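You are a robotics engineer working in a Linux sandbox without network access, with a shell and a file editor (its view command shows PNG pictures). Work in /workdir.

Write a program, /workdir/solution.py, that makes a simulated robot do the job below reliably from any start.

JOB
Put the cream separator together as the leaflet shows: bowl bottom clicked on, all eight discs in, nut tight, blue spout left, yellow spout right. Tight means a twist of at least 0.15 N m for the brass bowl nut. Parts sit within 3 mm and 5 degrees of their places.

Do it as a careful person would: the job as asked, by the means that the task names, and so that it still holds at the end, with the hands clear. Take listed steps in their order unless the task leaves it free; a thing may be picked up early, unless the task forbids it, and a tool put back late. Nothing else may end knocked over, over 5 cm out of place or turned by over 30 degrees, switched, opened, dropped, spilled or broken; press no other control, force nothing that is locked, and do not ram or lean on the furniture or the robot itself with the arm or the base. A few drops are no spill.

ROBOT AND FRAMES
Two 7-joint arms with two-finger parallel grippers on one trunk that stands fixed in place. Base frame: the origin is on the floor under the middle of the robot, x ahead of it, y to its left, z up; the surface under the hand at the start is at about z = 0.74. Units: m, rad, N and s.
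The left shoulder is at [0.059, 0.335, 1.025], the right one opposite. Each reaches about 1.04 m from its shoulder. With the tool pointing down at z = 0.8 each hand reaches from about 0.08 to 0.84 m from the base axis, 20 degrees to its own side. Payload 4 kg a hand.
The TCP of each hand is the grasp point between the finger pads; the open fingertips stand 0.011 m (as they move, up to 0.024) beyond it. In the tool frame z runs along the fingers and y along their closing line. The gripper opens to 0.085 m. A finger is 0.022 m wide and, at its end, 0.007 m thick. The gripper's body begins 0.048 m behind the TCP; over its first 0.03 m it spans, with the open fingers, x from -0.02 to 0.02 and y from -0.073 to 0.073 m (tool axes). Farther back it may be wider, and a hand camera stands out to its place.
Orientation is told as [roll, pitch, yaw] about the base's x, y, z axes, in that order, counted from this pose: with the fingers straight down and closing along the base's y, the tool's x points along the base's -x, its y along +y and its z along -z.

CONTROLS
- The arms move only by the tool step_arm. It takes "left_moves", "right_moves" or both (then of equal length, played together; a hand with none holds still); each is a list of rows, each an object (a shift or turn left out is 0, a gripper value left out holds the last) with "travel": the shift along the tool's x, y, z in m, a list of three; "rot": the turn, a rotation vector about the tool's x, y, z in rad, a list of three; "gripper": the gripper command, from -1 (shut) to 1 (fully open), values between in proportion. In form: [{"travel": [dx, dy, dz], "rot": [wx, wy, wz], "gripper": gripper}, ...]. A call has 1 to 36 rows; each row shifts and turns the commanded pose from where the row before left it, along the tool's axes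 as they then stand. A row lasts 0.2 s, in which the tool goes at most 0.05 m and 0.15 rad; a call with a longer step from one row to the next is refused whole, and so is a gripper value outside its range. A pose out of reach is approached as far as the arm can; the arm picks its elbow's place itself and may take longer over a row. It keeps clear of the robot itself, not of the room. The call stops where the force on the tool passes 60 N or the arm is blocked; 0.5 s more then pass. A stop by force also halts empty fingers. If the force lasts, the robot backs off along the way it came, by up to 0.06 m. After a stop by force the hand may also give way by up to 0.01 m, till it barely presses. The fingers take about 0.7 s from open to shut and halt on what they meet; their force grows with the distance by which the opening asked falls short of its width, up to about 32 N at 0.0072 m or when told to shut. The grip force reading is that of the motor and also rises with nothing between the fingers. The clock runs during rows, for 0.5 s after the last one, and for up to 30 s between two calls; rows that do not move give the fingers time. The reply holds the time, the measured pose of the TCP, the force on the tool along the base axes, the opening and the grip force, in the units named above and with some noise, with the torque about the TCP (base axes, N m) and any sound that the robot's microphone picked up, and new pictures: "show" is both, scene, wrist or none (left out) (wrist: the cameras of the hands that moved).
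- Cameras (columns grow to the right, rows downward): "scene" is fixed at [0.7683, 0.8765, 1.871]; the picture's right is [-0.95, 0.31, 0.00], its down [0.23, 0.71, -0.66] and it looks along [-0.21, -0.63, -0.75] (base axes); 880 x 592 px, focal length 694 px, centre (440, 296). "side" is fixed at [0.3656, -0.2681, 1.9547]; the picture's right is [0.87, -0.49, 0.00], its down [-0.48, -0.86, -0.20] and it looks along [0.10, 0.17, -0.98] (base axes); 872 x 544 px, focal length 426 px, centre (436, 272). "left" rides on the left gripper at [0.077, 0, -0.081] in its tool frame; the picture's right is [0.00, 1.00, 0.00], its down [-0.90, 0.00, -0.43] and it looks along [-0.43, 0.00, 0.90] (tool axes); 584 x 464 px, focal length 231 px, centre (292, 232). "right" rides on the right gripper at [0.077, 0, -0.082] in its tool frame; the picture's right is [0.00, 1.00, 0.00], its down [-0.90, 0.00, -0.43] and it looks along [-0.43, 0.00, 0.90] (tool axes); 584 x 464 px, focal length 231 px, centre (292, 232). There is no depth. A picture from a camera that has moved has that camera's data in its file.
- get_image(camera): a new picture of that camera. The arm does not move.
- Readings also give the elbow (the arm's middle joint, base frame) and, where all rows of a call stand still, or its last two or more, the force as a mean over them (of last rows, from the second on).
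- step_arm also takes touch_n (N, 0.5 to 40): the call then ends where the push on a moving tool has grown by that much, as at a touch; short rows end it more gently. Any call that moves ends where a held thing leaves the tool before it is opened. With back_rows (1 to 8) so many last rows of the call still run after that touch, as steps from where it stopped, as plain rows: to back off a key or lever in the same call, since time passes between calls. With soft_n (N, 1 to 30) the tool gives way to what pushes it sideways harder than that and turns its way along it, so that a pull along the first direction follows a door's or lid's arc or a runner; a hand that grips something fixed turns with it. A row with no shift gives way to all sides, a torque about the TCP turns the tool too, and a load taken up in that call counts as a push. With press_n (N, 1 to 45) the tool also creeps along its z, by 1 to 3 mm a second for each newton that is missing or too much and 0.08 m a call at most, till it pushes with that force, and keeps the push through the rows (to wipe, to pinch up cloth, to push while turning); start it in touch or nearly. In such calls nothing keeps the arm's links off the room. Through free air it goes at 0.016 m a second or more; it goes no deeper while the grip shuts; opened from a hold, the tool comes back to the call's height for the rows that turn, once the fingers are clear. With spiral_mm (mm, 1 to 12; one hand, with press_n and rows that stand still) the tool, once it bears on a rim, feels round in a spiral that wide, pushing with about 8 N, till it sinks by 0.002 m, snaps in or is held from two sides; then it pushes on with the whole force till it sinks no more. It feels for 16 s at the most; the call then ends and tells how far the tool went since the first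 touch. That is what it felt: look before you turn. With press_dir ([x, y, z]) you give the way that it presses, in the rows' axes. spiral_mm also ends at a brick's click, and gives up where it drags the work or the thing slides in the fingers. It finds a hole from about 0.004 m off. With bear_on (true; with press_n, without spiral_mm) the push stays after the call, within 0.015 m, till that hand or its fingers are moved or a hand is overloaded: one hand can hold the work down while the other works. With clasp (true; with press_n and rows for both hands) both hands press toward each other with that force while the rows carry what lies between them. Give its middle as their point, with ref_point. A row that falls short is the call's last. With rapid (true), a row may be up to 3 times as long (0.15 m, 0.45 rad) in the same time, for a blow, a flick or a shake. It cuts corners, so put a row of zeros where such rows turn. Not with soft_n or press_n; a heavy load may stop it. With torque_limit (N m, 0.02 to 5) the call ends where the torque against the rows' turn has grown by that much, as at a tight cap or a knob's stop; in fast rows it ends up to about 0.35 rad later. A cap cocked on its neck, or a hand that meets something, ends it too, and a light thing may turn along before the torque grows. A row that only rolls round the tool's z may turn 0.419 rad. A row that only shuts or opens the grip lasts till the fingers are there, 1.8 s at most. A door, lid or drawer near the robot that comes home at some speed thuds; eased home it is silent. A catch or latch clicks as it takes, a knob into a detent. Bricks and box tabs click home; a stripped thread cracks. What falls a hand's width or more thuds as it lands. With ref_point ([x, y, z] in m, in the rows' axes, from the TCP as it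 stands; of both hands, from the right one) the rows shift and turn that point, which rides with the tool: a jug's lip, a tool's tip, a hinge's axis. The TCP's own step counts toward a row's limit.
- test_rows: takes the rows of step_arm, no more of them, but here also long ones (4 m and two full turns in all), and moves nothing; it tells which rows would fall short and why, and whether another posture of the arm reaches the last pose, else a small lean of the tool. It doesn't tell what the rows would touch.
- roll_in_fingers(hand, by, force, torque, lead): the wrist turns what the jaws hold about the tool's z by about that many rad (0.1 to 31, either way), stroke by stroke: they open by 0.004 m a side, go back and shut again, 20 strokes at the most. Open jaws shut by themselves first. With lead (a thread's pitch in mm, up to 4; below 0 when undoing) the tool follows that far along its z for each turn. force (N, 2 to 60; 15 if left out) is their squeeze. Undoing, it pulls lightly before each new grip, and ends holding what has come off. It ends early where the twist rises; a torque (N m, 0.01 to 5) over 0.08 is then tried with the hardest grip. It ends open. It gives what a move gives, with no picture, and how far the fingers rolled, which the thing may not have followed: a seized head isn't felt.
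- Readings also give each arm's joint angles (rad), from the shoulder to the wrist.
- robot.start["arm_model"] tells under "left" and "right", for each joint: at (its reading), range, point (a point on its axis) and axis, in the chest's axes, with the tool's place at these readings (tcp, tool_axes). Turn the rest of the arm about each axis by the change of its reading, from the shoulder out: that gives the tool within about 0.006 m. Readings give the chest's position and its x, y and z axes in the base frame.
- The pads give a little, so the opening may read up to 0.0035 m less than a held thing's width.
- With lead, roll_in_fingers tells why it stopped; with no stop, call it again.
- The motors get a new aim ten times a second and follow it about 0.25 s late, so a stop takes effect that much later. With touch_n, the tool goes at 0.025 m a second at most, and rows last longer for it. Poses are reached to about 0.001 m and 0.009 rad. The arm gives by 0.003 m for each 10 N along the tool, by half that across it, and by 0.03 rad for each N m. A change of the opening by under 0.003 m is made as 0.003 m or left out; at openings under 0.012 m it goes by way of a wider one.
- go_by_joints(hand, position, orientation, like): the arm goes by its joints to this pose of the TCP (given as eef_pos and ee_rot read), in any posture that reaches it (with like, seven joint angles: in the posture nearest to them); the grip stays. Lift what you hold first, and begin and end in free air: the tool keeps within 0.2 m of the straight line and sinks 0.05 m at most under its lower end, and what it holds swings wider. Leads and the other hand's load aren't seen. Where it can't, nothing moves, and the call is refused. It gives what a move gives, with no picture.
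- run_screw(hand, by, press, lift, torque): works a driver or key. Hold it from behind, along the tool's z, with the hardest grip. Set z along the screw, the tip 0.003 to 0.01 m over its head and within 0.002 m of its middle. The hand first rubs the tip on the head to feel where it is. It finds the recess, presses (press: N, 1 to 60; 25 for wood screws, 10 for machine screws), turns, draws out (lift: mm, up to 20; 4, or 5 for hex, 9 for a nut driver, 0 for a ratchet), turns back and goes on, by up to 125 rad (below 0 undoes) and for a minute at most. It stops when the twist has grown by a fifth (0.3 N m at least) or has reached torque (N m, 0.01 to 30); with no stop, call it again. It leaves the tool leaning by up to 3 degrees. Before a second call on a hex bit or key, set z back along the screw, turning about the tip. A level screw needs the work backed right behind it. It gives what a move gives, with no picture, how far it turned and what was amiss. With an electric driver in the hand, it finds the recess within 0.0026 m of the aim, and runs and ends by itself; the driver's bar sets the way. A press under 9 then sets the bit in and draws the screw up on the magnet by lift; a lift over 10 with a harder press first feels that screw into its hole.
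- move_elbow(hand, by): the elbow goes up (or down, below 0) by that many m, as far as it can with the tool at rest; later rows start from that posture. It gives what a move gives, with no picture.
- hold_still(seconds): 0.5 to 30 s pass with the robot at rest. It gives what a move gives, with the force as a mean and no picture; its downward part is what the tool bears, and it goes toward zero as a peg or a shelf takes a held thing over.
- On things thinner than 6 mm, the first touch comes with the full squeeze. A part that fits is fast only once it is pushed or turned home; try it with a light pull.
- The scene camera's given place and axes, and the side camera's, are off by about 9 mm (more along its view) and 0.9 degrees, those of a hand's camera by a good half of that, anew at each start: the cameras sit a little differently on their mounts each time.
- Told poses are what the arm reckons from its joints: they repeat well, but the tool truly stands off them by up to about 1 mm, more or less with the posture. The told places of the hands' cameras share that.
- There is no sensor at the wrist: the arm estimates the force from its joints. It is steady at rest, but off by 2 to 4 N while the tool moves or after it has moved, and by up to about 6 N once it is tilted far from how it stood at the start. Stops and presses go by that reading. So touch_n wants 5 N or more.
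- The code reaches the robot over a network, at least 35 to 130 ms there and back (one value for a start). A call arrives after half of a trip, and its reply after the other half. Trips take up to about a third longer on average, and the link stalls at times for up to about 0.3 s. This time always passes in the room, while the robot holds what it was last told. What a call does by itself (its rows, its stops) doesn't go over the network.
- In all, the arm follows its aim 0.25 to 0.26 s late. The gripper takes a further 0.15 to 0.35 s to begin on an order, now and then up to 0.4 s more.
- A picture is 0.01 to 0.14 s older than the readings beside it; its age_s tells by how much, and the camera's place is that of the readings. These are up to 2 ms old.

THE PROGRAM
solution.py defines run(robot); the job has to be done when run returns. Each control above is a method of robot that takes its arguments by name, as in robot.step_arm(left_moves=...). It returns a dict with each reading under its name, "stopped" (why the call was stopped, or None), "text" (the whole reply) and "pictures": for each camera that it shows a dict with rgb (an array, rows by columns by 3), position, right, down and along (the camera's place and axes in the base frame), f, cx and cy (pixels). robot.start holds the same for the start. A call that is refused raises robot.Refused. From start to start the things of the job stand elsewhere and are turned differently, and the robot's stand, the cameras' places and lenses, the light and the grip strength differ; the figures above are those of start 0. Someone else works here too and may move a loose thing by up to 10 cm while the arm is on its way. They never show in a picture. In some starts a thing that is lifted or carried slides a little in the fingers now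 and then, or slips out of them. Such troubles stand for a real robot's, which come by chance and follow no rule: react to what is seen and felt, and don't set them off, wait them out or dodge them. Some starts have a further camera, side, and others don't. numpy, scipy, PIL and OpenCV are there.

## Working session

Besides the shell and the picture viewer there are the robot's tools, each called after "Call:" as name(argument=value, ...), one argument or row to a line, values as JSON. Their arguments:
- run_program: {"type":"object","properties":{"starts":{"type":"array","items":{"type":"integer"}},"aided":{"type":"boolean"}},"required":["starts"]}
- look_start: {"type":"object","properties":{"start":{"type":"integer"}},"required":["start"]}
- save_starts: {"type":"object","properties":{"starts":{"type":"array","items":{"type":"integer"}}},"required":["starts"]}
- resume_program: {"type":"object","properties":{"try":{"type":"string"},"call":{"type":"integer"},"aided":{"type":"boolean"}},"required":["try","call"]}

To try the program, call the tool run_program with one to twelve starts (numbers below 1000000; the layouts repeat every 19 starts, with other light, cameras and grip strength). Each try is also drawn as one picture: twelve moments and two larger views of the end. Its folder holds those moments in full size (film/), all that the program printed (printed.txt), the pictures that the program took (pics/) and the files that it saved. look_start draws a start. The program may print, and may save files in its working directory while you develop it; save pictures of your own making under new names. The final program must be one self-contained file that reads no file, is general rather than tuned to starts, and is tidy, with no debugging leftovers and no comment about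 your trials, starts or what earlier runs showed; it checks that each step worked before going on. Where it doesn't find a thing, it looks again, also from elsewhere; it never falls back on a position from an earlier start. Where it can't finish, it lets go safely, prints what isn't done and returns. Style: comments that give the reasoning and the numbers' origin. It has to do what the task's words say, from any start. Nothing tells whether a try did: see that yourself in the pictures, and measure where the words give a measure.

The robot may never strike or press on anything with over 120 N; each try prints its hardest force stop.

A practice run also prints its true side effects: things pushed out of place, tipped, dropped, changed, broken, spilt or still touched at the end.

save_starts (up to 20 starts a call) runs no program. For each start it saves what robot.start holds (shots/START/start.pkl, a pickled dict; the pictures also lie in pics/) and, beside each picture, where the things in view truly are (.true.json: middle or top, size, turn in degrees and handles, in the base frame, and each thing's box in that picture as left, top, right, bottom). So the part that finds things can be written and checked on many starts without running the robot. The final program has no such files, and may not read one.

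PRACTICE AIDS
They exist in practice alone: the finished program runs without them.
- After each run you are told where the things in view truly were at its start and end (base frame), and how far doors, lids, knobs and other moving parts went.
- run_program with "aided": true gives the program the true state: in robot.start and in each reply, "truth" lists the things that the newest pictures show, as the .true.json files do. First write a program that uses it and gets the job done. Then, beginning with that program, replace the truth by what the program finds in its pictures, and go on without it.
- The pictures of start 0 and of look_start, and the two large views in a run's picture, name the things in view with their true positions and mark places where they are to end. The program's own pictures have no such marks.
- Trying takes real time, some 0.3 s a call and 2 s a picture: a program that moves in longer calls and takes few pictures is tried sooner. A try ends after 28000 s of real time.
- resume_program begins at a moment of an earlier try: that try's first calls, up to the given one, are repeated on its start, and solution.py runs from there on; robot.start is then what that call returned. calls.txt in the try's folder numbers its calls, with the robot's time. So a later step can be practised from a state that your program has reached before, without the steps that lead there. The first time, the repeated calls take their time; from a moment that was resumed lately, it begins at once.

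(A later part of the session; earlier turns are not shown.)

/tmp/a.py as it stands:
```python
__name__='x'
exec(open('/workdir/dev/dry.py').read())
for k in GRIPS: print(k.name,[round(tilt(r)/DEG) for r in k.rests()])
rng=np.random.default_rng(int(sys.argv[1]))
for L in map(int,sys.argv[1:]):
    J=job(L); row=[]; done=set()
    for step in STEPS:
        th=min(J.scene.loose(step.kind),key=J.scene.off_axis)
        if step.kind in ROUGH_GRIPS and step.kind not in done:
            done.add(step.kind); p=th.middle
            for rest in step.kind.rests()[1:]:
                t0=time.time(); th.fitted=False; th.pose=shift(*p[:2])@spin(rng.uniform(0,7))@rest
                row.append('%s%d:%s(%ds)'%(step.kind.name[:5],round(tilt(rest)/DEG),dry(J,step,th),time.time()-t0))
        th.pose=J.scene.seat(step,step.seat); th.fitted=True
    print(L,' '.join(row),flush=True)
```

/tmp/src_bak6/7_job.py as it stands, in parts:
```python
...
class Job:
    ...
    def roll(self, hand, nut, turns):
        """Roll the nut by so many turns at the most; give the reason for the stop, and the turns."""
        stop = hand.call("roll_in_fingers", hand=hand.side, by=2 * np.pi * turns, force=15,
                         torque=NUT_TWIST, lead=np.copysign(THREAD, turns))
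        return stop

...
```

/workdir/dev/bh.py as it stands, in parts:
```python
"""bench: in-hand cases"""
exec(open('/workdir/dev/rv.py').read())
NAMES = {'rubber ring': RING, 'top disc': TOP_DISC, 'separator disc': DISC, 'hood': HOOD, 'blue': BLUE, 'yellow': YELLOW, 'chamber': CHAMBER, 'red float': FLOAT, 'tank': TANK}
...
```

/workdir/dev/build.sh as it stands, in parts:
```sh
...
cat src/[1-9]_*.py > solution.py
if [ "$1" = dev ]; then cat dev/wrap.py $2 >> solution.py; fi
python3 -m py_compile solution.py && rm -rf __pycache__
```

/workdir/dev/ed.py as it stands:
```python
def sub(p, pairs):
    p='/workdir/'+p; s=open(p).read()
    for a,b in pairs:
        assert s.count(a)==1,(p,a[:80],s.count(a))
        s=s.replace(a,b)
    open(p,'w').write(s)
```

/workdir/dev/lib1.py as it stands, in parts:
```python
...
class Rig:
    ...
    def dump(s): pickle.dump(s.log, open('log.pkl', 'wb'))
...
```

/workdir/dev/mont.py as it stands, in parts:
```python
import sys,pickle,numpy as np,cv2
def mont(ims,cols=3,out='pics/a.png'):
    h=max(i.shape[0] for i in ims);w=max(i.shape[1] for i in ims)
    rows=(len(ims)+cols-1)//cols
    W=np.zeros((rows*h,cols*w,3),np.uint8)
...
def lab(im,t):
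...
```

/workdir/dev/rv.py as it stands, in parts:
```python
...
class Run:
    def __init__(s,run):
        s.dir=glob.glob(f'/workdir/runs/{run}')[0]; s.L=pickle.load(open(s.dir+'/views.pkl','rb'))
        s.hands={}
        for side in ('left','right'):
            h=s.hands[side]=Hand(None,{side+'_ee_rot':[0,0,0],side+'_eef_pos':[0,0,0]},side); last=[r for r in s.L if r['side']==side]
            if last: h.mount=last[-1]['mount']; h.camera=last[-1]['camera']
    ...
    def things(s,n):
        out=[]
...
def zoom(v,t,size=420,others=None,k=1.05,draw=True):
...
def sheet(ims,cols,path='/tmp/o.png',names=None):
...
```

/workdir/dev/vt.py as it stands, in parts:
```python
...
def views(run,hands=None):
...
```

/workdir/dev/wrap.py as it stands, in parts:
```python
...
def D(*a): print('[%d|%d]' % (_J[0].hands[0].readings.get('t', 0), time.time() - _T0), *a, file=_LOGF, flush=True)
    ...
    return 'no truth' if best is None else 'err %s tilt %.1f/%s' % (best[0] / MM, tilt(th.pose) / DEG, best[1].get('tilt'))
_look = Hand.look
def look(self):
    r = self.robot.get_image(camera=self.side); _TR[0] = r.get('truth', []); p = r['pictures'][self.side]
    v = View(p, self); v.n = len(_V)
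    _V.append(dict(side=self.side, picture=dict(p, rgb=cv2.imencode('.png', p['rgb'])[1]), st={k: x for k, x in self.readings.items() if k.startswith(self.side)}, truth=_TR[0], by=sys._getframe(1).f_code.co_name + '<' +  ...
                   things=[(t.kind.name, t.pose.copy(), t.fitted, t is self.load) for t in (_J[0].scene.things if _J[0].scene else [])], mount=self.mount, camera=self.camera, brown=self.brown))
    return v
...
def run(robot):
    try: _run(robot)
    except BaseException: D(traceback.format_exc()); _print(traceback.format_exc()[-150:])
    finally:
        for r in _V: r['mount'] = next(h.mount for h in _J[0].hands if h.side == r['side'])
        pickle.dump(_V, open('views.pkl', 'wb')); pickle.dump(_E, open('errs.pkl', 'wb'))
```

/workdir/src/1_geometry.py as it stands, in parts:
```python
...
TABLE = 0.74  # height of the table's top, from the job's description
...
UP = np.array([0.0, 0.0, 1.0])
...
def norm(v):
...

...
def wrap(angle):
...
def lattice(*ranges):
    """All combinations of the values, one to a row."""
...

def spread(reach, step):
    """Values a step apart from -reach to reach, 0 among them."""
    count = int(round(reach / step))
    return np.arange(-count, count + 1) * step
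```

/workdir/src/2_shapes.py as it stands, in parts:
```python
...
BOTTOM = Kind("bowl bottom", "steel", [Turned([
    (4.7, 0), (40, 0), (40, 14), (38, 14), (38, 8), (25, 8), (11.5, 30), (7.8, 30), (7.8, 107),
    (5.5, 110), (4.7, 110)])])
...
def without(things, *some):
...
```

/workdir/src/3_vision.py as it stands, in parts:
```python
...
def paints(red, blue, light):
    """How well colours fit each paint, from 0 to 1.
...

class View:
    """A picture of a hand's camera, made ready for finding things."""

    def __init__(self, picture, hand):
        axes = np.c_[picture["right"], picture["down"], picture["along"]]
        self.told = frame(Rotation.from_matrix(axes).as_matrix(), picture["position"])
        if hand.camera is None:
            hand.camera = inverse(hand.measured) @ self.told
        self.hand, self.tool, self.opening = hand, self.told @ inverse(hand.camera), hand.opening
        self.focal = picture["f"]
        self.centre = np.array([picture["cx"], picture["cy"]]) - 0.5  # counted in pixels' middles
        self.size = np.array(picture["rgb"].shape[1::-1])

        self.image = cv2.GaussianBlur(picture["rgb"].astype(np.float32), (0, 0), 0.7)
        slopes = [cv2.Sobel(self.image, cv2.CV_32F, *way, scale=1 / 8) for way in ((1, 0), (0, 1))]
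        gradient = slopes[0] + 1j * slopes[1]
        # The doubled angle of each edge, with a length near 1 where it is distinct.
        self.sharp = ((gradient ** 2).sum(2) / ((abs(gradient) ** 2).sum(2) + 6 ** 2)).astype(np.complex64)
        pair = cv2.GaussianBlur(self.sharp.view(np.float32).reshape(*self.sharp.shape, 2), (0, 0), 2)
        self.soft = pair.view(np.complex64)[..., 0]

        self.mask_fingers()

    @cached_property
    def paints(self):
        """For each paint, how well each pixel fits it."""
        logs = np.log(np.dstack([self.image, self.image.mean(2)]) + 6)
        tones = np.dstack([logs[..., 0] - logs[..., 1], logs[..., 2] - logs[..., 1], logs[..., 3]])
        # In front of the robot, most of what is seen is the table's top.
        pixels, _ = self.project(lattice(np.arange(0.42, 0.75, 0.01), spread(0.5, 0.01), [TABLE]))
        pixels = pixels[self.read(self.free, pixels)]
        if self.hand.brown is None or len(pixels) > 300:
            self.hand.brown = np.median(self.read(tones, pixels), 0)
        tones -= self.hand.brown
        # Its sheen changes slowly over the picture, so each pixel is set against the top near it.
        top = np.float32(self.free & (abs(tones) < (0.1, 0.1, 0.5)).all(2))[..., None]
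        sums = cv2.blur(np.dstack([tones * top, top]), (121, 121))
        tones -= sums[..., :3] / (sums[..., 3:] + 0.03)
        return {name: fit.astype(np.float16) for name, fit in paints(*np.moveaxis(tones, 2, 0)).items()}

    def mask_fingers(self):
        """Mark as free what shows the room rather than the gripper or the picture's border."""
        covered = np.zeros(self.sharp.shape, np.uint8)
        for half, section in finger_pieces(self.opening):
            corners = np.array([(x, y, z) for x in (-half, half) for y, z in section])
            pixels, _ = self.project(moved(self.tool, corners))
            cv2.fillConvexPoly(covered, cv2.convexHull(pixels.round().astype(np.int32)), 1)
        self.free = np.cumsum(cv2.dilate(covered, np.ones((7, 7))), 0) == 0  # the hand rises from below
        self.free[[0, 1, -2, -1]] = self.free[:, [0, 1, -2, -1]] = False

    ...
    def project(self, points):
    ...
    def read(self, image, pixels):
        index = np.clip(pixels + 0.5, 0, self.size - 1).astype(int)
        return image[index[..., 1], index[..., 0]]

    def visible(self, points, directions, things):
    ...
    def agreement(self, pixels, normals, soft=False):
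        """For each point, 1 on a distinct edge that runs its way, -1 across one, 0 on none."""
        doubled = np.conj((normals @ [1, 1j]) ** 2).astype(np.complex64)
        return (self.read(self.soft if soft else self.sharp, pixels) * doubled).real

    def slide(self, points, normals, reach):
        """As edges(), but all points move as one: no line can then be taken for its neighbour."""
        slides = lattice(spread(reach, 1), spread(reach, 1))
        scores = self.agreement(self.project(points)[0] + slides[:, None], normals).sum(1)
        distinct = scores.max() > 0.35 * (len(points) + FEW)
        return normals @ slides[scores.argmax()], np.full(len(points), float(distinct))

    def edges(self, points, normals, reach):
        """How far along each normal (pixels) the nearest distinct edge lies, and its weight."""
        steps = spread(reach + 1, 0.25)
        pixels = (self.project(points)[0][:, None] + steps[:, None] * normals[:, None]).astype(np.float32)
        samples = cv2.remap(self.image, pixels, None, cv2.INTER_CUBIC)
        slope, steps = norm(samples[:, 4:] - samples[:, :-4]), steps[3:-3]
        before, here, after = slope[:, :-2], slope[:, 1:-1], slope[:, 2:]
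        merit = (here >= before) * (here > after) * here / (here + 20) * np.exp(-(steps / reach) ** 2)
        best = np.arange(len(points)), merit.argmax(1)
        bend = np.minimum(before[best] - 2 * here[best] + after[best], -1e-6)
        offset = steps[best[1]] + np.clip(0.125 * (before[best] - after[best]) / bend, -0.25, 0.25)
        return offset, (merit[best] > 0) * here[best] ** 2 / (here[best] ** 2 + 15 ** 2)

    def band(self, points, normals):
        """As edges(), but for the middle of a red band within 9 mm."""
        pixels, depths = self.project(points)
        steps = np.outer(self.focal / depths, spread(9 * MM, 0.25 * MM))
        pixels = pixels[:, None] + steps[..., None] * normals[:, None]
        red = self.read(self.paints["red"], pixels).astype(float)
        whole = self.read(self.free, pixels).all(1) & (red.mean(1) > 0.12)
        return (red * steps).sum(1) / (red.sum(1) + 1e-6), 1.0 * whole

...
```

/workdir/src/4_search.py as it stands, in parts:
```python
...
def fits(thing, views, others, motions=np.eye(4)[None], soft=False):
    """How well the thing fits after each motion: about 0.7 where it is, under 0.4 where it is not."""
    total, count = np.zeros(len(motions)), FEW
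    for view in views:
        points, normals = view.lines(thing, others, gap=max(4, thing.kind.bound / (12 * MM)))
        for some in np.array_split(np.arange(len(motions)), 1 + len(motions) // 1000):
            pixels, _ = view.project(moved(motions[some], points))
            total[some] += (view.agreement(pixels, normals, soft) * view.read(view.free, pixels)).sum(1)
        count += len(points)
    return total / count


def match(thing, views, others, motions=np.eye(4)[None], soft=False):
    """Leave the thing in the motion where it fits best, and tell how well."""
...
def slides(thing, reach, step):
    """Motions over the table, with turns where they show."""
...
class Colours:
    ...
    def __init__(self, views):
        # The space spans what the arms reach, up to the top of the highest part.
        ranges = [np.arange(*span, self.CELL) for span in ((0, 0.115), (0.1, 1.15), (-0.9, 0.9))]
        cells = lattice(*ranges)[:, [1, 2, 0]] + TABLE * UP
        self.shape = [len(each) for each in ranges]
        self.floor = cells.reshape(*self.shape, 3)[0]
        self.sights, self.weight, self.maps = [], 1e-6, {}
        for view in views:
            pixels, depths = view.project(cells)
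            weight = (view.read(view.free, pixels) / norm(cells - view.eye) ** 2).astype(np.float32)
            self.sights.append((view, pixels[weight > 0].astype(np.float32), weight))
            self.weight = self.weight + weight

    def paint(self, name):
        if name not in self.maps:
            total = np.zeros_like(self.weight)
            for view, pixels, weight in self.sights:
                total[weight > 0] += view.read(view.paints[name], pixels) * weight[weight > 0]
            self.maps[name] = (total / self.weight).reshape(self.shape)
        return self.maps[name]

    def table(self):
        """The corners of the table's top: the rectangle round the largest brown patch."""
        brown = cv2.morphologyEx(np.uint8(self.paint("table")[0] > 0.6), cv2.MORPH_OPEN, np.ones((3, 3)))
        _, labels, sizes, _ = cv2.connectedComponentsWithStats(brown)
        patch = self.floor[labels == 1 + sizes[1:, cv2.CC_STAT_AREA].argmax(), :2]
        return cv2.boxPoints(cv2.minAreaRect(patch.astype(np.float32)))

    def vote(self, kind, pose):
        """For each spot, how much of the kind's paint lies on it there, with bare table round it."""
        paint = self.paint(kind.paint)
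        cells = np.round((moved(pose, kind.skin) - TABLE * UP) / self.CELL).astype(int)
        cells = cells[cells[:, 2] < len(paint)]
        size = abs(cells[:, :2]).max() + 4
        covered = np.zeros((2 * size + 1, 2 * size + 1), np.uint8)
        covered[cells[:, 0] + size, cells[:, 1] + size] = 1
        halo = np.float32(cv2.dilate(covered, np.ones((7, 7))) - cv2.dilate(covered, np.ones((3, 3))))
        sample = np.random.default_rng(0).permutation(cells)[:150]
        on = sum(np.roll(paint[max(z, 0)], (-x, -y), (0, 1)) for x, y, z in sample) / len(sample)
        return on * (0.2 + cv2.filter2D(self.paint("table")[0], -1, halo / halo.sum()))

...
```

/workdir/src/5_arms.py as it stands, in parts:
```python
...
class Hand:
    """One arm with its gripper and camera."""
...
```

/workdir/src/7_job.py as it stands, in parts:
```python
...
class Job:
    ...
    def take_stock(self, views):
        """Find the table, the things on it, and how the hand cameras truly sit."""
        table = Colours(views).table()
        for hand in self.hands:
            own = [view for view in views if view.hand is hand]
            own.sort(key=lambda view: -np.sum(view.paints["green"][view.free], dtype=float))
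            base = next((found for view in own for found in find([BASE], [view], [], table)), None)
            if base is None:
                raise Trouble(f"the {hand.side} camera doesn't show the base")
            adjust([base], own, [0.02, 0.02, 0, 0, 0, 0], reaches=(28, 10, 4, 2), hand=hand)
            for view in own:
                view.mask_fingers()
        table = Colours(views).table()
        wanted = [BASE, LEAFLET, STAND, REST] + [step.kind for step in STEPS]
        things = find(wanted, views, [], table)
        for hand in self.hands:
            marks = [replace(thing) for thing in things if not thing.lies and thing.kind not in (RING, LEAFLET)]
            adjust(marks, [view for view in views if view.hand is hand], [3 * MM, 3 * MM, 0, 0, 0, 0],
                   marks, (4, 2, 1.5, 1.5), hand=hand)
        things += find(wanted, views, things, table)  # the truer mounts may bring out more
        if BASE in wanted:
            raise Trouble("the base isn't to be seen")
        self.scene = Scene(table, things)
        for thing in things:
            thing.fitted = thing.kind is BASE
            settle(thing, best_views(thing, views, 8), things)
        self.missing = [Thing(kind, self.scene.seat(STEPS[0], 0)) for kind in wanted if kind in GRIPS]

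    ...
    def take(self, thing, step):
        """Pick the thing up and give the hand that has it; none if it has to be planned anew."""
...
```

```bash
cd /workdir; cat > /tmp/e6.py <<'EOF'
exec(open('/workdir/dev/ed.py').read())
sub('src/3_vision.py',[
("""class View:
    \"\"\"A picture of a hand's camera, made ready for finding things.\"\"\"
""","""PAINTS = {name: number for number, name in enumerate(paints(0, 0, 0))}


class View:
    \"\"\"A picture of a hand's camera, made ready for finding things.\"\"\"
"""),
("""        self.image = cv2.GaussianBlur(picture["rgb"].astype(np.float32), (0, 0), 0.7)
        slopes = [cv2.Sobel(self.image, cv2.CV_32F, *way, scale=1 / 8) for way in ((1, 0), (0, 1))]
        gradient = slopes[0] + 1j * slopes[1]
        # The doubled angle of each edge, with a length near 1 where it is distinct.
        self.sharp = ((gradient ** 2).sum(2) / ((abs(gradient) ** 2).sum(2) + 6 ** 2)).astype(np.complex64)
        pair = cv2.GaussianBlur(self.sharp.view(np.float32).reshape(*self.sharp.shape, 2), (0, 0), 2)
        self.soft = pair.view(np.complex64)[..., 0]

        self.mask_fingers()
""","""        image = cv2.GaussianBlur(np.float32(picture["rgb"]), (0, 0), 0.7)
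        dx, dy = (cv2.Sobel(image, cv2.CV_32F, *way, scale=1 / 8) for way in ((1, 0), (0, 1)))
        # The doubled angle of each edge, as a vector whose length is near 1 where it is distinct.
        doubled = np.dstack([(dx * dx - dy * dy).sum(2), (2 * dx * dy).sum(2)]) \\
            / ((dx * dx + dy * dy).sum(2, keepdims=True) + 6 ** 2)
        self.sharp, self.soft = np.float16(doubled), np.float16(cv2.GaussianBlur(doubled, (0, 0), 2))
        self.image = np.uint8(image + 0.5)
        self.mask_fingers()
"""),
("""        \"\"\"For each paint, how well each pixel fits it.\"\"\"
        logs = np.log(np.dstack([self.image, self.image.mean(2)]) + 6)
""","""        \"\"\"How well each pixel fits each paint, from 0 to 255.\"\"\"
        logs = np.log(np.float32(np.dstack([self.image, self.image.mean(2)])) + 6)
"""),
("""        return {name: fit.astype(np.float16) for name, fit in paints(*np.moveaxis(tones, 2, 0)).items()}
""","""        return np.dstack([np.uint8(255 * fit) for fit in paints(*np.moveaxis(tones, 2, 0)).values()])
"""),
("covered = np.zeros(self.sharp.shape, np.uint8)","covered = np.zeros(self.size[::-1], np.uint8)"),
("""        index = np.clip(pixels + 0.5, 0, self.size - 1).astype(int)
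        return image[index[..., 1], index[..., 0]]
""","""        index = np.clip(pixels + 0.5, 0, self.size - 1).astype(np.int32)
        return image.reshape(-1, *image.shape[2:]).take(index[..., 1] * self.size[0] + index[..., 0], 0)
"""),
("""        doubled = np.conj((normals @ [1, 1j]) ** 2).astype(np.complex64)
        return (self.read(self.soft if soft else self.sharp, pixels) * doubled).real
""","""        (x, y), edges = np.float32(normals.T), self.read(self.soft if soft else self.sharp, pixels)
        return edges[..., 0] * (x * x - y * y) + edges[..., 1] * (2 * x * y)
"""),
("""        slides = lattice(spread(reach, 1), spread(reach, 1))
        scores = self.agreement(self.project(points)[0] + slides[:, None], normals).sum(1)
""","""        slides, pixels = lattice(spread(reach, 1), spread(reach, 1)), self.project(points)[0]
        scores = np.concatenate([self.agreement(pixels + some[:, None], normals).sum(1) for some in batches(slides)])
"""),
("samples = cv2.remap(self.image, pixels","samples = cv2.remap(np.float32(self.image), pixels"),
("""red = self.read(self.paints["red"], pixels).astype(float)""","""red = self.read(self.paints, pixels)[..., PAINTS["red"]] / 255"""),
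])
sub('src/1_geometry.py',[("""def spread(reach, step):""","""def batches(rows):
    \"\"\"The rows, a few hundred at a time, which keeps the arrays of a search small.\"\"\"
    return np.array_split(rows, 1 + len(rows) // 300)


def spread(reach, step):""")])
sub('src/4_search.py',[
("for some in np.array_split(np.arange(len(motions)), 1 + len(motions) // 1000):","for some in batches(np.arange(len(motions))):"),
("""        ranges = [np.arange(*span, self.CELL) for span in ((0, 0.115), (0.1, 1.15), (-0.9, 0.9))]
        cells = lattice(*ranges)[:, [1, 2, 0]] + TABLE * UP
        self.shape = [len(each) for each in ranges]
        self.floor = cells.reshape(*self.shape, 3)[0]
        self.sights, self.weight, self.maps = [], 1e-6, {}
        for view in views:
            pixels, depths = view.project(cells)
            weight = (view.read(view.free, pixels) / norm(cells - view.eye) ** 2).astype(np.float32)
            self.sights.append((view, pixels[weight > 0].astype(np.float32), weight))
            self.weight = self.weight + weight

    def paint(self, name):
        if name not in self.maps:
            total = np.zeros_like(self.weight)
            for view, pixels, weight in self.sights:
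                total[weight > 0] += view.read(view.paints[name], pixels) * weight[weight > 0]
            self.maps[name] = (total / self.weight).reshape(self.shape)
        return self.maps[name]
""","""        xs, ys, heights = (np.arange(*span, self.CELL) for span in ((0.1, 1.15), (-0.9, 0.9), (0, 0.115)))
        self.floor, layers = lattice(xs, ys, [TABLE]).reshape(len(xs), len(ys), 3), []
        for height in heights:
            cells, total, weights = self.floor + height * UP, 0, 1e-6
            for view in views:
                pixels, _ = view.project(cells)
                weight = np.float32(view.read(view.free, pixels) / norm(cells - view.eye) ** 2)[..., None]
                total, weights = total + view.read(view.paints, pixels) * weight, weights + weight
            layers.append(np.uint8(total / weights))
        self.cells = np.moveaxis(np.array(layers), 3, 0).copy()

    def paint(self, name, layer=0):
        return self.cells[PAINTS[name], layer] / np.float32(255)
"""),
("""self.paint("table")[0] > 0.6""","""self.paint("table") > 0.6"""),
("""        paint = self.paint(kind.paint)
        cells = np.round""","""        cells = np.round"""),
("cells = cells[cells[:, 2] < len(paint)]","cells = cells[cells[:, 2] < self.cells.shape[1]]"),
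("np.roll(paint[max(z, 0)], (-x, -y), (0, 1))","np.roll(self.paint(kind.paint, max(z, 0)), (-x, -y), (0, 1))"),
("""cv2.filter2D(self.paint("table")[0], -1""","""cv2.filter2D(self.paint("table"), -1"""),
])
sub('src/7_job.py',[("""np.sum(view.paints["green"][view.free], dtype=float)""","""view.paints[view.free, PAINTS["green"]].sum(dtype=float)""")])
sub('dev/wrap.py',[
("    _V.append(dict(side","    _V.append(0); _dump(dict(side"),
("_look = Hand.look\n","_VF = open('views.pkl', 'wb')\ndef _dump(r): pickle.dump(r, _VF); _VF.flush()\n"),
("""        for r in _V: r['mount'] = next(h.mount for h in _J[0].hands if h.side == r['side'])
        pickle.dump(_V, open('views.pkl', 'wb')); pickle.dump(_E, open('errs.pkl', 'wb'))""","""        import resource; D('END peak MB', resource.getrusage(0).ru_maxrss // 1024, 'cpu %d' % time.process_time())"""),
])
sub('dev/rv.py',[("s.L=pickle.load(open(s.dir+'/views.pkl','rb'))","""s.L=[]; f=open(s.dir+'/views.pkl','rb')
        while f.peek(1):
            r=pickle.load(f); s.L+=r if isinstance(r,list) else [r]""")])
EOF
python3 /tmp/e6.py; python3 /tmp/a.py; dev/an.sh 024 170 24 2>/dev/null | grep -v 'no way found' | head -120
```

```text
import (90, 90)
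loaded (157, 100)
views (178, 179)
paints (219, 220)
colours (237, 229)
stock (239, 221) 16.628332138061523
== 024_start48 
== 024_start49 [1071|2866]
HOODleft: [639|1617] !! hood: stopped in row 4 (left hand): the held thing left the tool; the commanded pose is now the measured one
HOODleft: [657|1651] FOUND [('hood', array([520.6, 432.3, 775.5]), 118, False)]
HOODleft: [657|1662] HOOD left c3.1 (0.514,0.431,0.782 f14 l27) (0.706,0.260,0.783 f0 l77) STOP tilt 117>12>0
HOODleft: [691|1702] held left c3.1 (0.514,0.431,0.817 f15 l27) (0.704,0.260,0.784 f0 l77) STOP tilt 118>12>0
YELLOWSPOUT: [1058|2845] ['heard: thud', 'stopped in row 11 (right hand): the held thing left the tool; the commanded pose is now the measured one']
YELLOWSPOUT: [1058|2845] !! yellow spout: stopped in row 11 (right hand): the held thing left the tool; the commanded pose is now the measured one
YELLOWSPOUT: [1071|2856] FOUND [('yellow spout', array([ 506.6, -321.9, 756. ]), 180, False)]
YELLOWSPOUT: [1071|2866] !! Gave up: the yellow spout wouldn't go in. Not done: yellow spout, float chamber, float, tank, plug
== 024_start50 
== 024_start51 
== 024_start52 
== 024_start53 [1667|3976]
BOWLBOTTOM: [91|706] !! bowl bottom: no clear way for the right hand
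BOWLBOTTOM: [102|717] !! bowl bottom: no clear way for the left hand
BOWLBOTTOM: [138|759] !! bowl bottom: the bowl bottom has been moved
BOWLBOTTOM: [155|775] FOUND [('bowl bottom', array([670.1, 116.2, 764.4]), 109, False)]
BOWLBOTTOM: [167|788] !! bowl bottom: no clear way for the left hand
BOWLBOTTOM: [181|805] !! bowl bottom: no clear way for the right hand
BOWLBOTTOM: [197|819] !! bowl bottom: the bowl bottom has been moved
BOWLBOTTOM: [208|833] FOUND [('bowl bottom', array([730.1, 136.9, 764.4]), 109, False)]
BOWLBOTTOM: [219|849] !! bowl bottom: no clear way for the left hand
BOWLBOTTOM: [245|884] UNSEEN 0.42 v35 no truth op 15.7 chg [0. 0. 0.] 0.0
BOWLBOTTOM: [245|884] !! bowl bottom: the bowl bottom isn't seen in the fingers
RUBBERRING: [368|1027] NUDGE
DISCright: [620|1450] !! disc: the disc has been moved
DISCright: [635|1469] FOUND [('disc', array([347.8, 269.8, 753. ]), 0, False)]
FLOATright: [1313|3398] !! float: not where it was: plug
FLOATright: [1382|3502] FOUND [('disc', array([538.4, -31.1, 854. ]), 0, False)]
TANKright: [1544|3798] FOUND [('disc', array([538.7, -32.2, 854. ]), 0, False)]
TANKright: [1667|3976] !! Gave up: the plug isn't to be found. Not done: plug
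== 024_start54 [1364|3735]
BOWLBOTTOM: [128|761] SPIRAL [ 3. -3. 68.3] stopped in row 2 (right hand): it sank and bears again, or is held fro
RUBBERRING: [248|923] NUDGE
DISCleft: [468|1210] !! disc: the fingers shut to 0 mm, which isn't the disc
DISCleft: [484|1240] !! disc: not where it was: disc
DISCleft: [494|1257] FOUND [('disc', array([550.9, 176.3, 753. ]), 0, False)]
HOODright: [783|2014] SPIRAL [ 0. -0.8 79.7] stopped in row 2 (right hand): it sank and bears again, or is held fro
PLUGright: [1364|3735] !! The separator is put together.
== 024_start55 
== 024_start56 [1298|3178]
BOWLBOTTOM: [129|749] SPIRAL [-1. -0.3 69.1] stopped in row 2 (left hand): it sank and bears again, or is held from
DISCleft: [269|942] !! disc: not where it was: disc
DISCleft: [279|953] FOUND [('disc', array([592. , 474.5, 753. ]), 0, False)]
NUTleft: [715|1741] ['heard: thud', 'stopped in row 5 (left hand): the held thing left the tool; the commanded pose is now the measured one']
NUTleft: [715|1741] !! nut: stopped in row 5 (left hand): the held thing left the tool; the commanded pose is now the measured one
NUTleft: [730|1761] FOUND [('nut', array([608.9, 102.1, 744.9]), 0, False)]
NUTleft: [735|1767] NUT left c3.2 (0.607,0.108,0.767 f105 l29) (0.487,0.180,0.767 f0 l29) STOP tilt 0>0>0
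NUTleft: [759|1797] UNSEEN 0.35 v112 no truth op 30.0 chg [0. 0. 0.] 0.0
NUTleft: [766|1806] !! nut: the nut isn't seen in the fingers
NUTleft: [776|1819] FOUND [('nut', array([608.4, 103.3, 744.9]), 0, False)]
NUTleft: [776|1821] NUT left c3.1 (0.607,0.110,0.767 f105 l29) (0.487,0.180,0.767 f0 l29) STOP tilt 0>0>0
NUTleft: [802|1853] held left c2.4 (0.607,0.109,0.802 f104 l30) (0.486,0.181,0.767 f0 l29) STOP tilt 1>0>0
PLUGright: [1298|3178] !! The separator is put together.
== 024_start57 [1297|3294]
BOWLBOTTOM: [85|727] !! bowl bottom: the bowl bottom has been moved
BOWLBOTTOM: [99|741] FOUND [('bowl bottom', array([771.5, 1.1, 764.4]), 109, False)]
BOWLBOTTOM: [114|761] !! bowl bottom: no clear way for the left hand
BOWLBOTTOM: [141|791] !! bowl bottom: no clear way for the right hand
BOWLBOTTOM: [160|812] !! bowl bottom: the bowl bottom has been moved
BOWLBOTTOM: [174|830] FOUND [('bowl bottom', array([780.6, -7. , 764.4]), 109, False)]
BOWLBOTTOM: [223|893] SPIRAL [ 1.6 -2.7 68.7] stopped in row 2 (right hand): it sank and bears again, or is held fro
FLOATright: [1145|2955] !! float: no clear way for the right hand
PLUGright: [1258|3174] UNSEEN 0.35 v164 no truth op 21.5 chg [0. 0. 0.] 0.0
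PLUGright: [1258|3174] !! plug: the plug isn't seen to have reached its seat
PLUGright: [1273|3222] UNSEEN 0.30 v166 no truth op 21.5 chg [0. 0. 0.] 0.0
PLUGright: [1273|3222] !! plug: the plug isn't seen to have reached its seat
PLUGright: [1287|3268] UNSEEN 0.29 v168 no truth op 21.5 chg [0. 0. 0.] 0.0
PLUGright: [1297|3294] !! The separator is put together.
== 024_start58 
== 024_start59 [1258|3301]
DISCright: [389|1127] !! disc: the disc isn't seen to have reached its seat
DISCright: [398|1143] !! disc: the disc has turned in the fingers
HOODleft: [707|1861] SPIRAL [-0.3 1.4 79.6] stopped in row 2 (left hand): it sank and bears again, or is held from
NUTleft: [716|1887] NUT left c1.6 (0.805,0.008,0.767 f-30 l29) (0.475,0.045,0.767 f-45 l29) STOP tilt 0>0>0
NUTleft: [734|1912] held left c1.6 (0.805,0.008,0.803 f-29 l29) (0.476,0.044,0.767 f-44 l31) STOP tilt 1>0>0
PLUGright: [1258|3301] !! The separator is put together.
```

```bash
cd /workdir; for s in 57 56; do sed -n '/BLUE SPOUT/,$p' runs/024_start$s/dev.txt | grep -v -E 'held|inspect|UNFOLD' | cut -d' ' -f2- | cut -c1-130 | head -$([ $s = 57 ] && echo 44 || echo 31); echo; done
```

```text
BLUE SPOUT right c0.0 (0.430,-0.314,0.840 f27 l0) (0.595,-0.094,0.900 f49 l0) seat
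  fingers 0.70 v126 err [-0.5 -0.5 -0.2] tilt 0.5/0 op 3.5 chg [-1.  -0.6  0.8] 0.6
  fingers 0.71 v127 err [-0.1 -0.6 -0.8] tilt 0.1/0 op 3.5 chg [0.1 0.1 0.2] 0.2
  host 0.54 moved [-0.9 -0.3] at [ 637.1 -130.9]
  lower  [-0.2  0.4 58.2] [0.1 1.2 2.5]
  fingers 0.72 v128 err [-0.5 -0.4 -0.7] tilt 0.1/0 op 3.5 chg [-0.   0.1 -0.2] 0.3
  check1 0.79 v129 off [ 0.2 -0.1 -0.6] tilt 0.2 turn 0 seat err [-0.9 -0.4  0. ] tilt 0.0/0
  check2 0.81 v130 off [ 0.4  0.1 -0.4] tilt 0.1 turn 0 seat err [-0.9 -0.4  0. ] tilt 0.0/0
YELLOW SPOUT right c0.0 (0.498,-0.506,0.780 f13 l0) (0.609,-0.082,0.926 f29 l0) seat
  fingers 0.73 v133 err [ 0.2 -0.4 -0.9] tilt 0.3/0 op 3.2 chg [-1.3 -0.6  0.3] 0.4
  fingers 0.68 v134 err [-0.1 -0.5 -0.9] tilt 0.1/0 op 3.2 chg [0.  0.  0.1] 0.1
  host 0.74 moved [ 0.7 -0.2] at [ 637.8 -131.1]
  lower  [ -0.4   0.  144.3] [0.  0.3 1.3]
  fingers 0.74 v135 err [-0.6 -0.9 -0.6] tilt 0.2/0 op 3.2 chg [-0.  -0.1 -0.1] 0.1
  check1 0.82 v136 off [ 0.9 -1.4 -0.9] tilt 0.4 turn 0 seat err [-1.2  1.4  0. ] tilt 0.0/0
  check2 0.87 v137 off [ 0.9 -1.3 -1. ] tilt 0.4 turn 0 seat err [-1.2  1.4  0. ] tilt 0.0/0
FLOAT CHAMBER right c0.3 (0.787,-0.368,0.788 f-14 l15) (0.634,-0.188,0.960 f0 l15) seat
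  fingers 0.79 v140 err [-0.3  0.3 -0.2] tilt 0.8/1 op 4.3 chg [ 0.4  0.2 -0.8] 0.9
  fingers 0.79 v141 err [-0.3  0.3 -1.1] tilt 0.5/1 op 4.3 chg [-0.  0.  0.] 0.2
  host 0.77 moved [ 0.7 -1.1] at [ 638.6 -132.2]
  lower  [  0.5   0.2 171. ] [ 0.7 -0.5  2. ]
  fingers 0.78 v142 err [ 0.2  0.2 -0.1] tilt 0.1/0 op 4.3 chg [-0.  -0.   0.1] 0.0
  check1 0.87 v143 off [ 0.1  0.2 -0.4] tilt 0.4  seat err [-0.4 -0.2  0. ] tilt 0.0/0
  check2 0.86 v144 off [ 0.5  0.1 -0.7] tilt 0.2  seat err [-0.4 -0.2  0. ] tilt 0.0/0
FLOAT right c3.6 (0.760,-0.127,0.779 f89 l29) (0.632,-0.132,0.963 f0 l29) seat
  fingers 0.60 v147 err [ 0.1 -0.   2.6] tilt 4.2/1 op 15.9 chg [ 0.6 -0.1 -2.5] 4.5
!! float: no clear way for the right hand
  fingers 0.55 v148 err [0.1 0.1 2.5] tilt 0.9/4 op 15.9 chg [-0.3 -0.2 -0.1] 0.7
  host 0.85 moved [-2.5 -0.9] at [ 636.1 -133. ]
  lower  [  0.    0.1 187.1] [-0.7  0.   4.9]
  fingers 0.59 v149 err [-0.2  0.1  2.7] tilt 1.2/0 op 15.9 chg [ 1.2 -0.1  0.4] 1.0
  check1 0.71 v150 off [-0.4 -0.1  2.1] tilt 1.2  seat err [ 0.1 -1.  -0.3] tilt 0.0/0
  check2 0.77 v151 off [0.6 0.6 0.8] tilt 0.7  seat err [ 0.1 -1.  -0.3] tilt 0.0/0
TANK right c0.0 (0.626,-0.601,0.809 f-45 l4) (0.618,-0.200,1.015 f-15 l4) seat
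  fingers 0.85 v154 err [ 0.3 -0.1 -0.9] tilt 0.6/1 op 3.2 chg [ 0.2  0.2 -0.4] 0.6
  fingers 0.78 v155 err [-0.3  0.6 -0.3] tilt 0.1/0 op 3.2 chg [ 0.   0.  -0.1] 0.1
  host 0.84 moved [0.2 0.1] at [ 636.3 -132.9]
  lower  [ -0.2   0.4 205.4] [-0.9  1.2  2.2]
  fingers 0.77 v156 err [-0.3  0.3 -0.2] tilt 0.3/0 op 3.2 chg [ 0.   0.  -0.1] 0.1
  check1 0.80 v157 off [ 0.2 -0.4 -1. ] tilt 0.2  seat err [-0.7  0.1 -0.2] tilt 0.0/0
  check2 0.82 v158 off [ 0.3 -0.4 -1.2] tilt 0.3  seat err [-0.7  0.1 -0.2] tilt 0.0/0
PLUG right c0.3 (0.686,-0.313,0.827 f29 l15) (0.632,-0.135,1.042 f29 l15) seat
  fingers 0.57 v162 no truth op 21.5 chg [-0.1 -0.3  0.2] 1.0
  fingers 0.52 v163 no truth op 21.5 chg [ 0.  -0.   0.2] 0.2

BLUE SPOUT left c0.3 (0.437,-0.206,0.840 f-99 l0) (0.585,0.039,0.900 f-110 l0) seat
  fingers 0.73 v129 err [-0.6  0.5 -0.5] tilt 0.3/0 op 4.0 chg [0.  1.1 0.8] 0.3
  fingers 0.73 v130 err [-0.3  0.1 -0.4] tilt 0.1/0 op 4.0 chg [ 0.  -0.   0.1] 0.1
  host 0.52 moved [-1.1 -0.3] at [637.3  19.6]
  lower  [ 0.9 -0.1 59.4] [-0.4  0.3  5.7]
  fingers 0.76 v131 err [-0.8  1.3  0.2] tilt 0.3/0 op 4.0 chg [ 0.1  0.  -0. ] 0.1
  check1 0.20 v132 off [ 1.3 -0.4 -0.4] tilt 0.5 turn -1 seat err [-1.7  1.1  0. ] tilt 0.0/0
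  check2 0.86 v133 off [ 0.8 -0.6 -0.5] tilt 0.3 turn -1 seat err [-1.7  1.1  0. ] tilt 0.0/0
YELLOW SPOUT right c0.4 (0.557,-0.413,0.780 f72 l0) (0.594,-0.017,0.926 f-49 l0) seat
  fingers 0.69 v136 err [ 0.2  0.  -1.2] tilt 0.4/0 op 3.6 chg [-0.5  0.9  0.8] 0.3
  fingers 0.74 v137 err [-0.  -0.4 -1.7] tilt 0.2/0 op 3.6 chg [ 0.1 -0.1  0.3] 0.7
  host 0.64 moved [ 0.9 -0.8] at [638.1  18.8]
  lower  [  0.1   0.  144.3] [-0.4  0.6  2.1]
  fingers 0.75 v138 err [-0.1 -0.5 -1.2] tilt 0.3/0 op 3.6 chg [-0.1  0.   0. ] 0.2
  check1 0.83 v139 off [ 0.4 -0.4 -1.2] tilt 0.1 turn 0 seat err [-0.9 -0.7  0. ] tilt 0.0/0
  check2 0.88 v140 off [ 0.2 -0.2 -0.9] tilt 0.3 turn 0 seat err [-0.9 -0.7  0. ] tilt 0.0/0
FLOAT CHAMBER right c0.6 (0.852,-0.223,0.786 f0 l29) (0.645,-0.038,0.958 f14 l29) seat
  fingers 0.73 v143 err [-0.  -0.4 -0.4] tilt 1.3/1 op 3.2 chg [-1.   1.2 -1.8] 1.2
  fingers 0.78 v144 err [-0.7 -0.1 -0.6] tilt 1.2/2 op 3.2 chg [-0.1  0.1  0.1] 0.8
  host 0.76 moved [-0.2 -0.1] at [638.   18.7]
  lower  [  0.1   0.6 173.3] [-2.4 -1.6  4.9]
  fingers 0.77 v145 err [-0.1  0.5 -0.5] tilt 0.4/1 op 3.2 chg [-0.1 -0.1  0.2] 0.3
  check1 0.83 v146 off [-0.3 -0.1 -1.2] tilt 0.6  seat err [-0.  -0.3  0. ] tilt 0.0/0
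  check2 0.87 v147 off [-0.1  0.  -1.1] tilt 0.2  seat err [-0.  -0.3  0. ] tilt 0.0/0
FLOAT right c0.3 (0.699,-0.191,0.779 f0 l15) (0.638,0.018,0.963 f45 l14) seat
  fingers 0.56 v150 err [-0.3  0.3 -0.4] tilt 0.6/0 op 15.6 chg [0.5 0.2 0.1] 0.6
  fingers 0.57 v151 err [-0.3 -0.3 -0.4] tilt 0.6/1 op 15.6 chg [-0.  0.  0.] 0.4
  host 0.84 moved [-0.5  0.1] at [637.4  18.8]
  lower  [ -0.7  -0.1 184.1] [-0.1 -0.2  3.1]
  fingers 0.60 v152 err [ 0.  -0.  -0.1] tilt 0.5/0 op 15.6 chg [ 0.4 -0.   0. ] 0.0
  check1 0.70 v153 off [-0.3 -2.4  1. ] tilt 0.3  seat err [-0.6  1.8 -0.3] tilt 0.0/0
```

```bash
cd /workdir; sed -n '2,24p' runs/024_start53/dev.txt | cut -d' ' -f2- | cut -c1-130; echo; sed -n '2,24p' runs/024_start57/dev.txt | cut -d' ' -f2- | cut -c1-130; cat > /tmp/a.py <<'EOF'
exec(open('/workdir/dev/rv.py').read())
ims=[];names=[]
for run in ('024_start53','024_start57'):
    R=Run(run); k=0
    for n,r in enumerate(R.L[:40]):
        if n<14: continue
        T=R.things(n); b=[t for t in T if t.kind is BOTTOM and not t.fitted]
        if r['by'].startswith('take') and b and k<4:
            v=R.view(n); k+=1; ims.append(zoom(v,b[0],400,T,k=1.5)); names.append('%s %d %.2f'%(run[-2:],n,match(replace(b[0]),[v],without(T,b[0]))))
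sheet(ims,4,names=names)
EOF
python3 /tmp/a.py
```

```text
BOWL BOTTOM right c1.2 (0.646,0.096,0.781 f-34 l35) (0.527,-0.019,0.850 f-45 l89) seat
  inspect v15 0.59 no truth 
!! bowl bottom: no clear way for the right hand
BOWL BOTTOM left c1.6 (0.646,0.094,0.781 f-34 l35) (0.530,-0.017,0.850 f-59 l90) seat
  inspect v16 0.65 no truth 
!! bowl bottom: no clear way for the left hand
BOWL BOTTOM right c3.3 (0.649,0.093,0.776 f150 l58) (0.545,-0.043,0.855 f-59 l70) seat
  inspect v18 0.60 no truth 
!! bowl bottom: the bowl bottom has been moved
  FOUND [('bowl bottom', array([670.1, 116.2, 764.4]), 109, False)]
BOWL BOTTOM left c1.3 (0.656,0.115,0.779 f-54 l48) (0.530,-0.017,0.850 f-59 l90) seat
  inspect v23 0.66 no truth 
!! bowl bottom: no clear way for the left hand
BOWL BOTTOM right c1.9 (0.657,0.115,0.779 f-54 l48) (0.527,-0.019,0.850 f-45 l89) seat
  inspect v25 0.55 no truth 
!! bowl bottom: no clear way for the right hand
BOWL BOTTOM left c2.9 (0.662,0.116,0.783 f-49 l24) (0.530,-0.017,0.850 f-59 l90) seat
  inspect v26 0.63 no truth 
!! bowl bottom: the bowl bottom has been moved
  FOUND [('bowl bottom', array([730.1, 136.9, 764.4]), 109, False)]
BOWL BOTTOM left c0.4 (0.719,0.142,0.778 f-86 l53) (0.530,-0.017,0.853 f-59 l80) seat
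  inspect v31 0.58 no truth 
!! bowl bottom: no clear way for the left hand

BOWL BOTTOM right c2.8 (0.738,0.019,0.776 f74 l58) (0.634,-0.144,0.855 f-105 l70) seat
  inspect v15 0.59 no truth 
!! bowl bottom: the bowl bottom has been moved
  FOUND [('bowl bottom', array([771.5,   1.1, 764.4]), 109, False)]
BOWL BOTTOM left c1.6 (0.768,0.015,0.779 f-134 l48) (0.627,-0.120,0.850 f-45 l89) seat
  inspect v20 0.59 no truth 
!! bowl bottom: no clear way for the left hand
BOWL BOTTOM left c2.3 (0.773,0.009,0.783 f-129 l24) (0.627,-0.120,0.850 f-45 l89) seat
  inspect v22 0.61 no truth 
!! bowl bottom: no clear way for the left hand
BOWL BOTTOM right c2.5 (0.776,0.007,0.783 f-126 l19) (0.622,-0.131,0.850 f0 l89) seat
  inspect v24 0.62 no truth 
!! bowl bottom: no clear way for the right hand
BOWL BOTTOM right c2.8 (0.766,0.010,0.776 f53 l58) (0.634,-0.144,0.855 f-105 l70) seat
  inspect v26 0.58 no truth 
!! bowl bottom: the bowl bottom has been moved
  FOUND [('bowl bottom', array([780.6,  -7. , 764.4]), 109, False)]
BOWL BOTTOM right c2.8 (0.783,-0.005,0.780 f43 l39) (0.634,-0.144,0.855 f-105 l70) seat
  inspect v31 0.60 no truth 
  fingers 0.58 v33 no truth op 15.7 chg [ 0.8 -0.   1.4] 1.2
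  held right c2.7 (0.783,-0.006,0.815 f44 l39) (0.630,-0.117,0.857 f119 l68) seat
  fingers 0.61 v34 no truth op 15.7 chg [-0.1 -0.3  0.6] 0.5
  host 0.64 moved [-0.3  2.5] at [ 637.3 -128.2]
```

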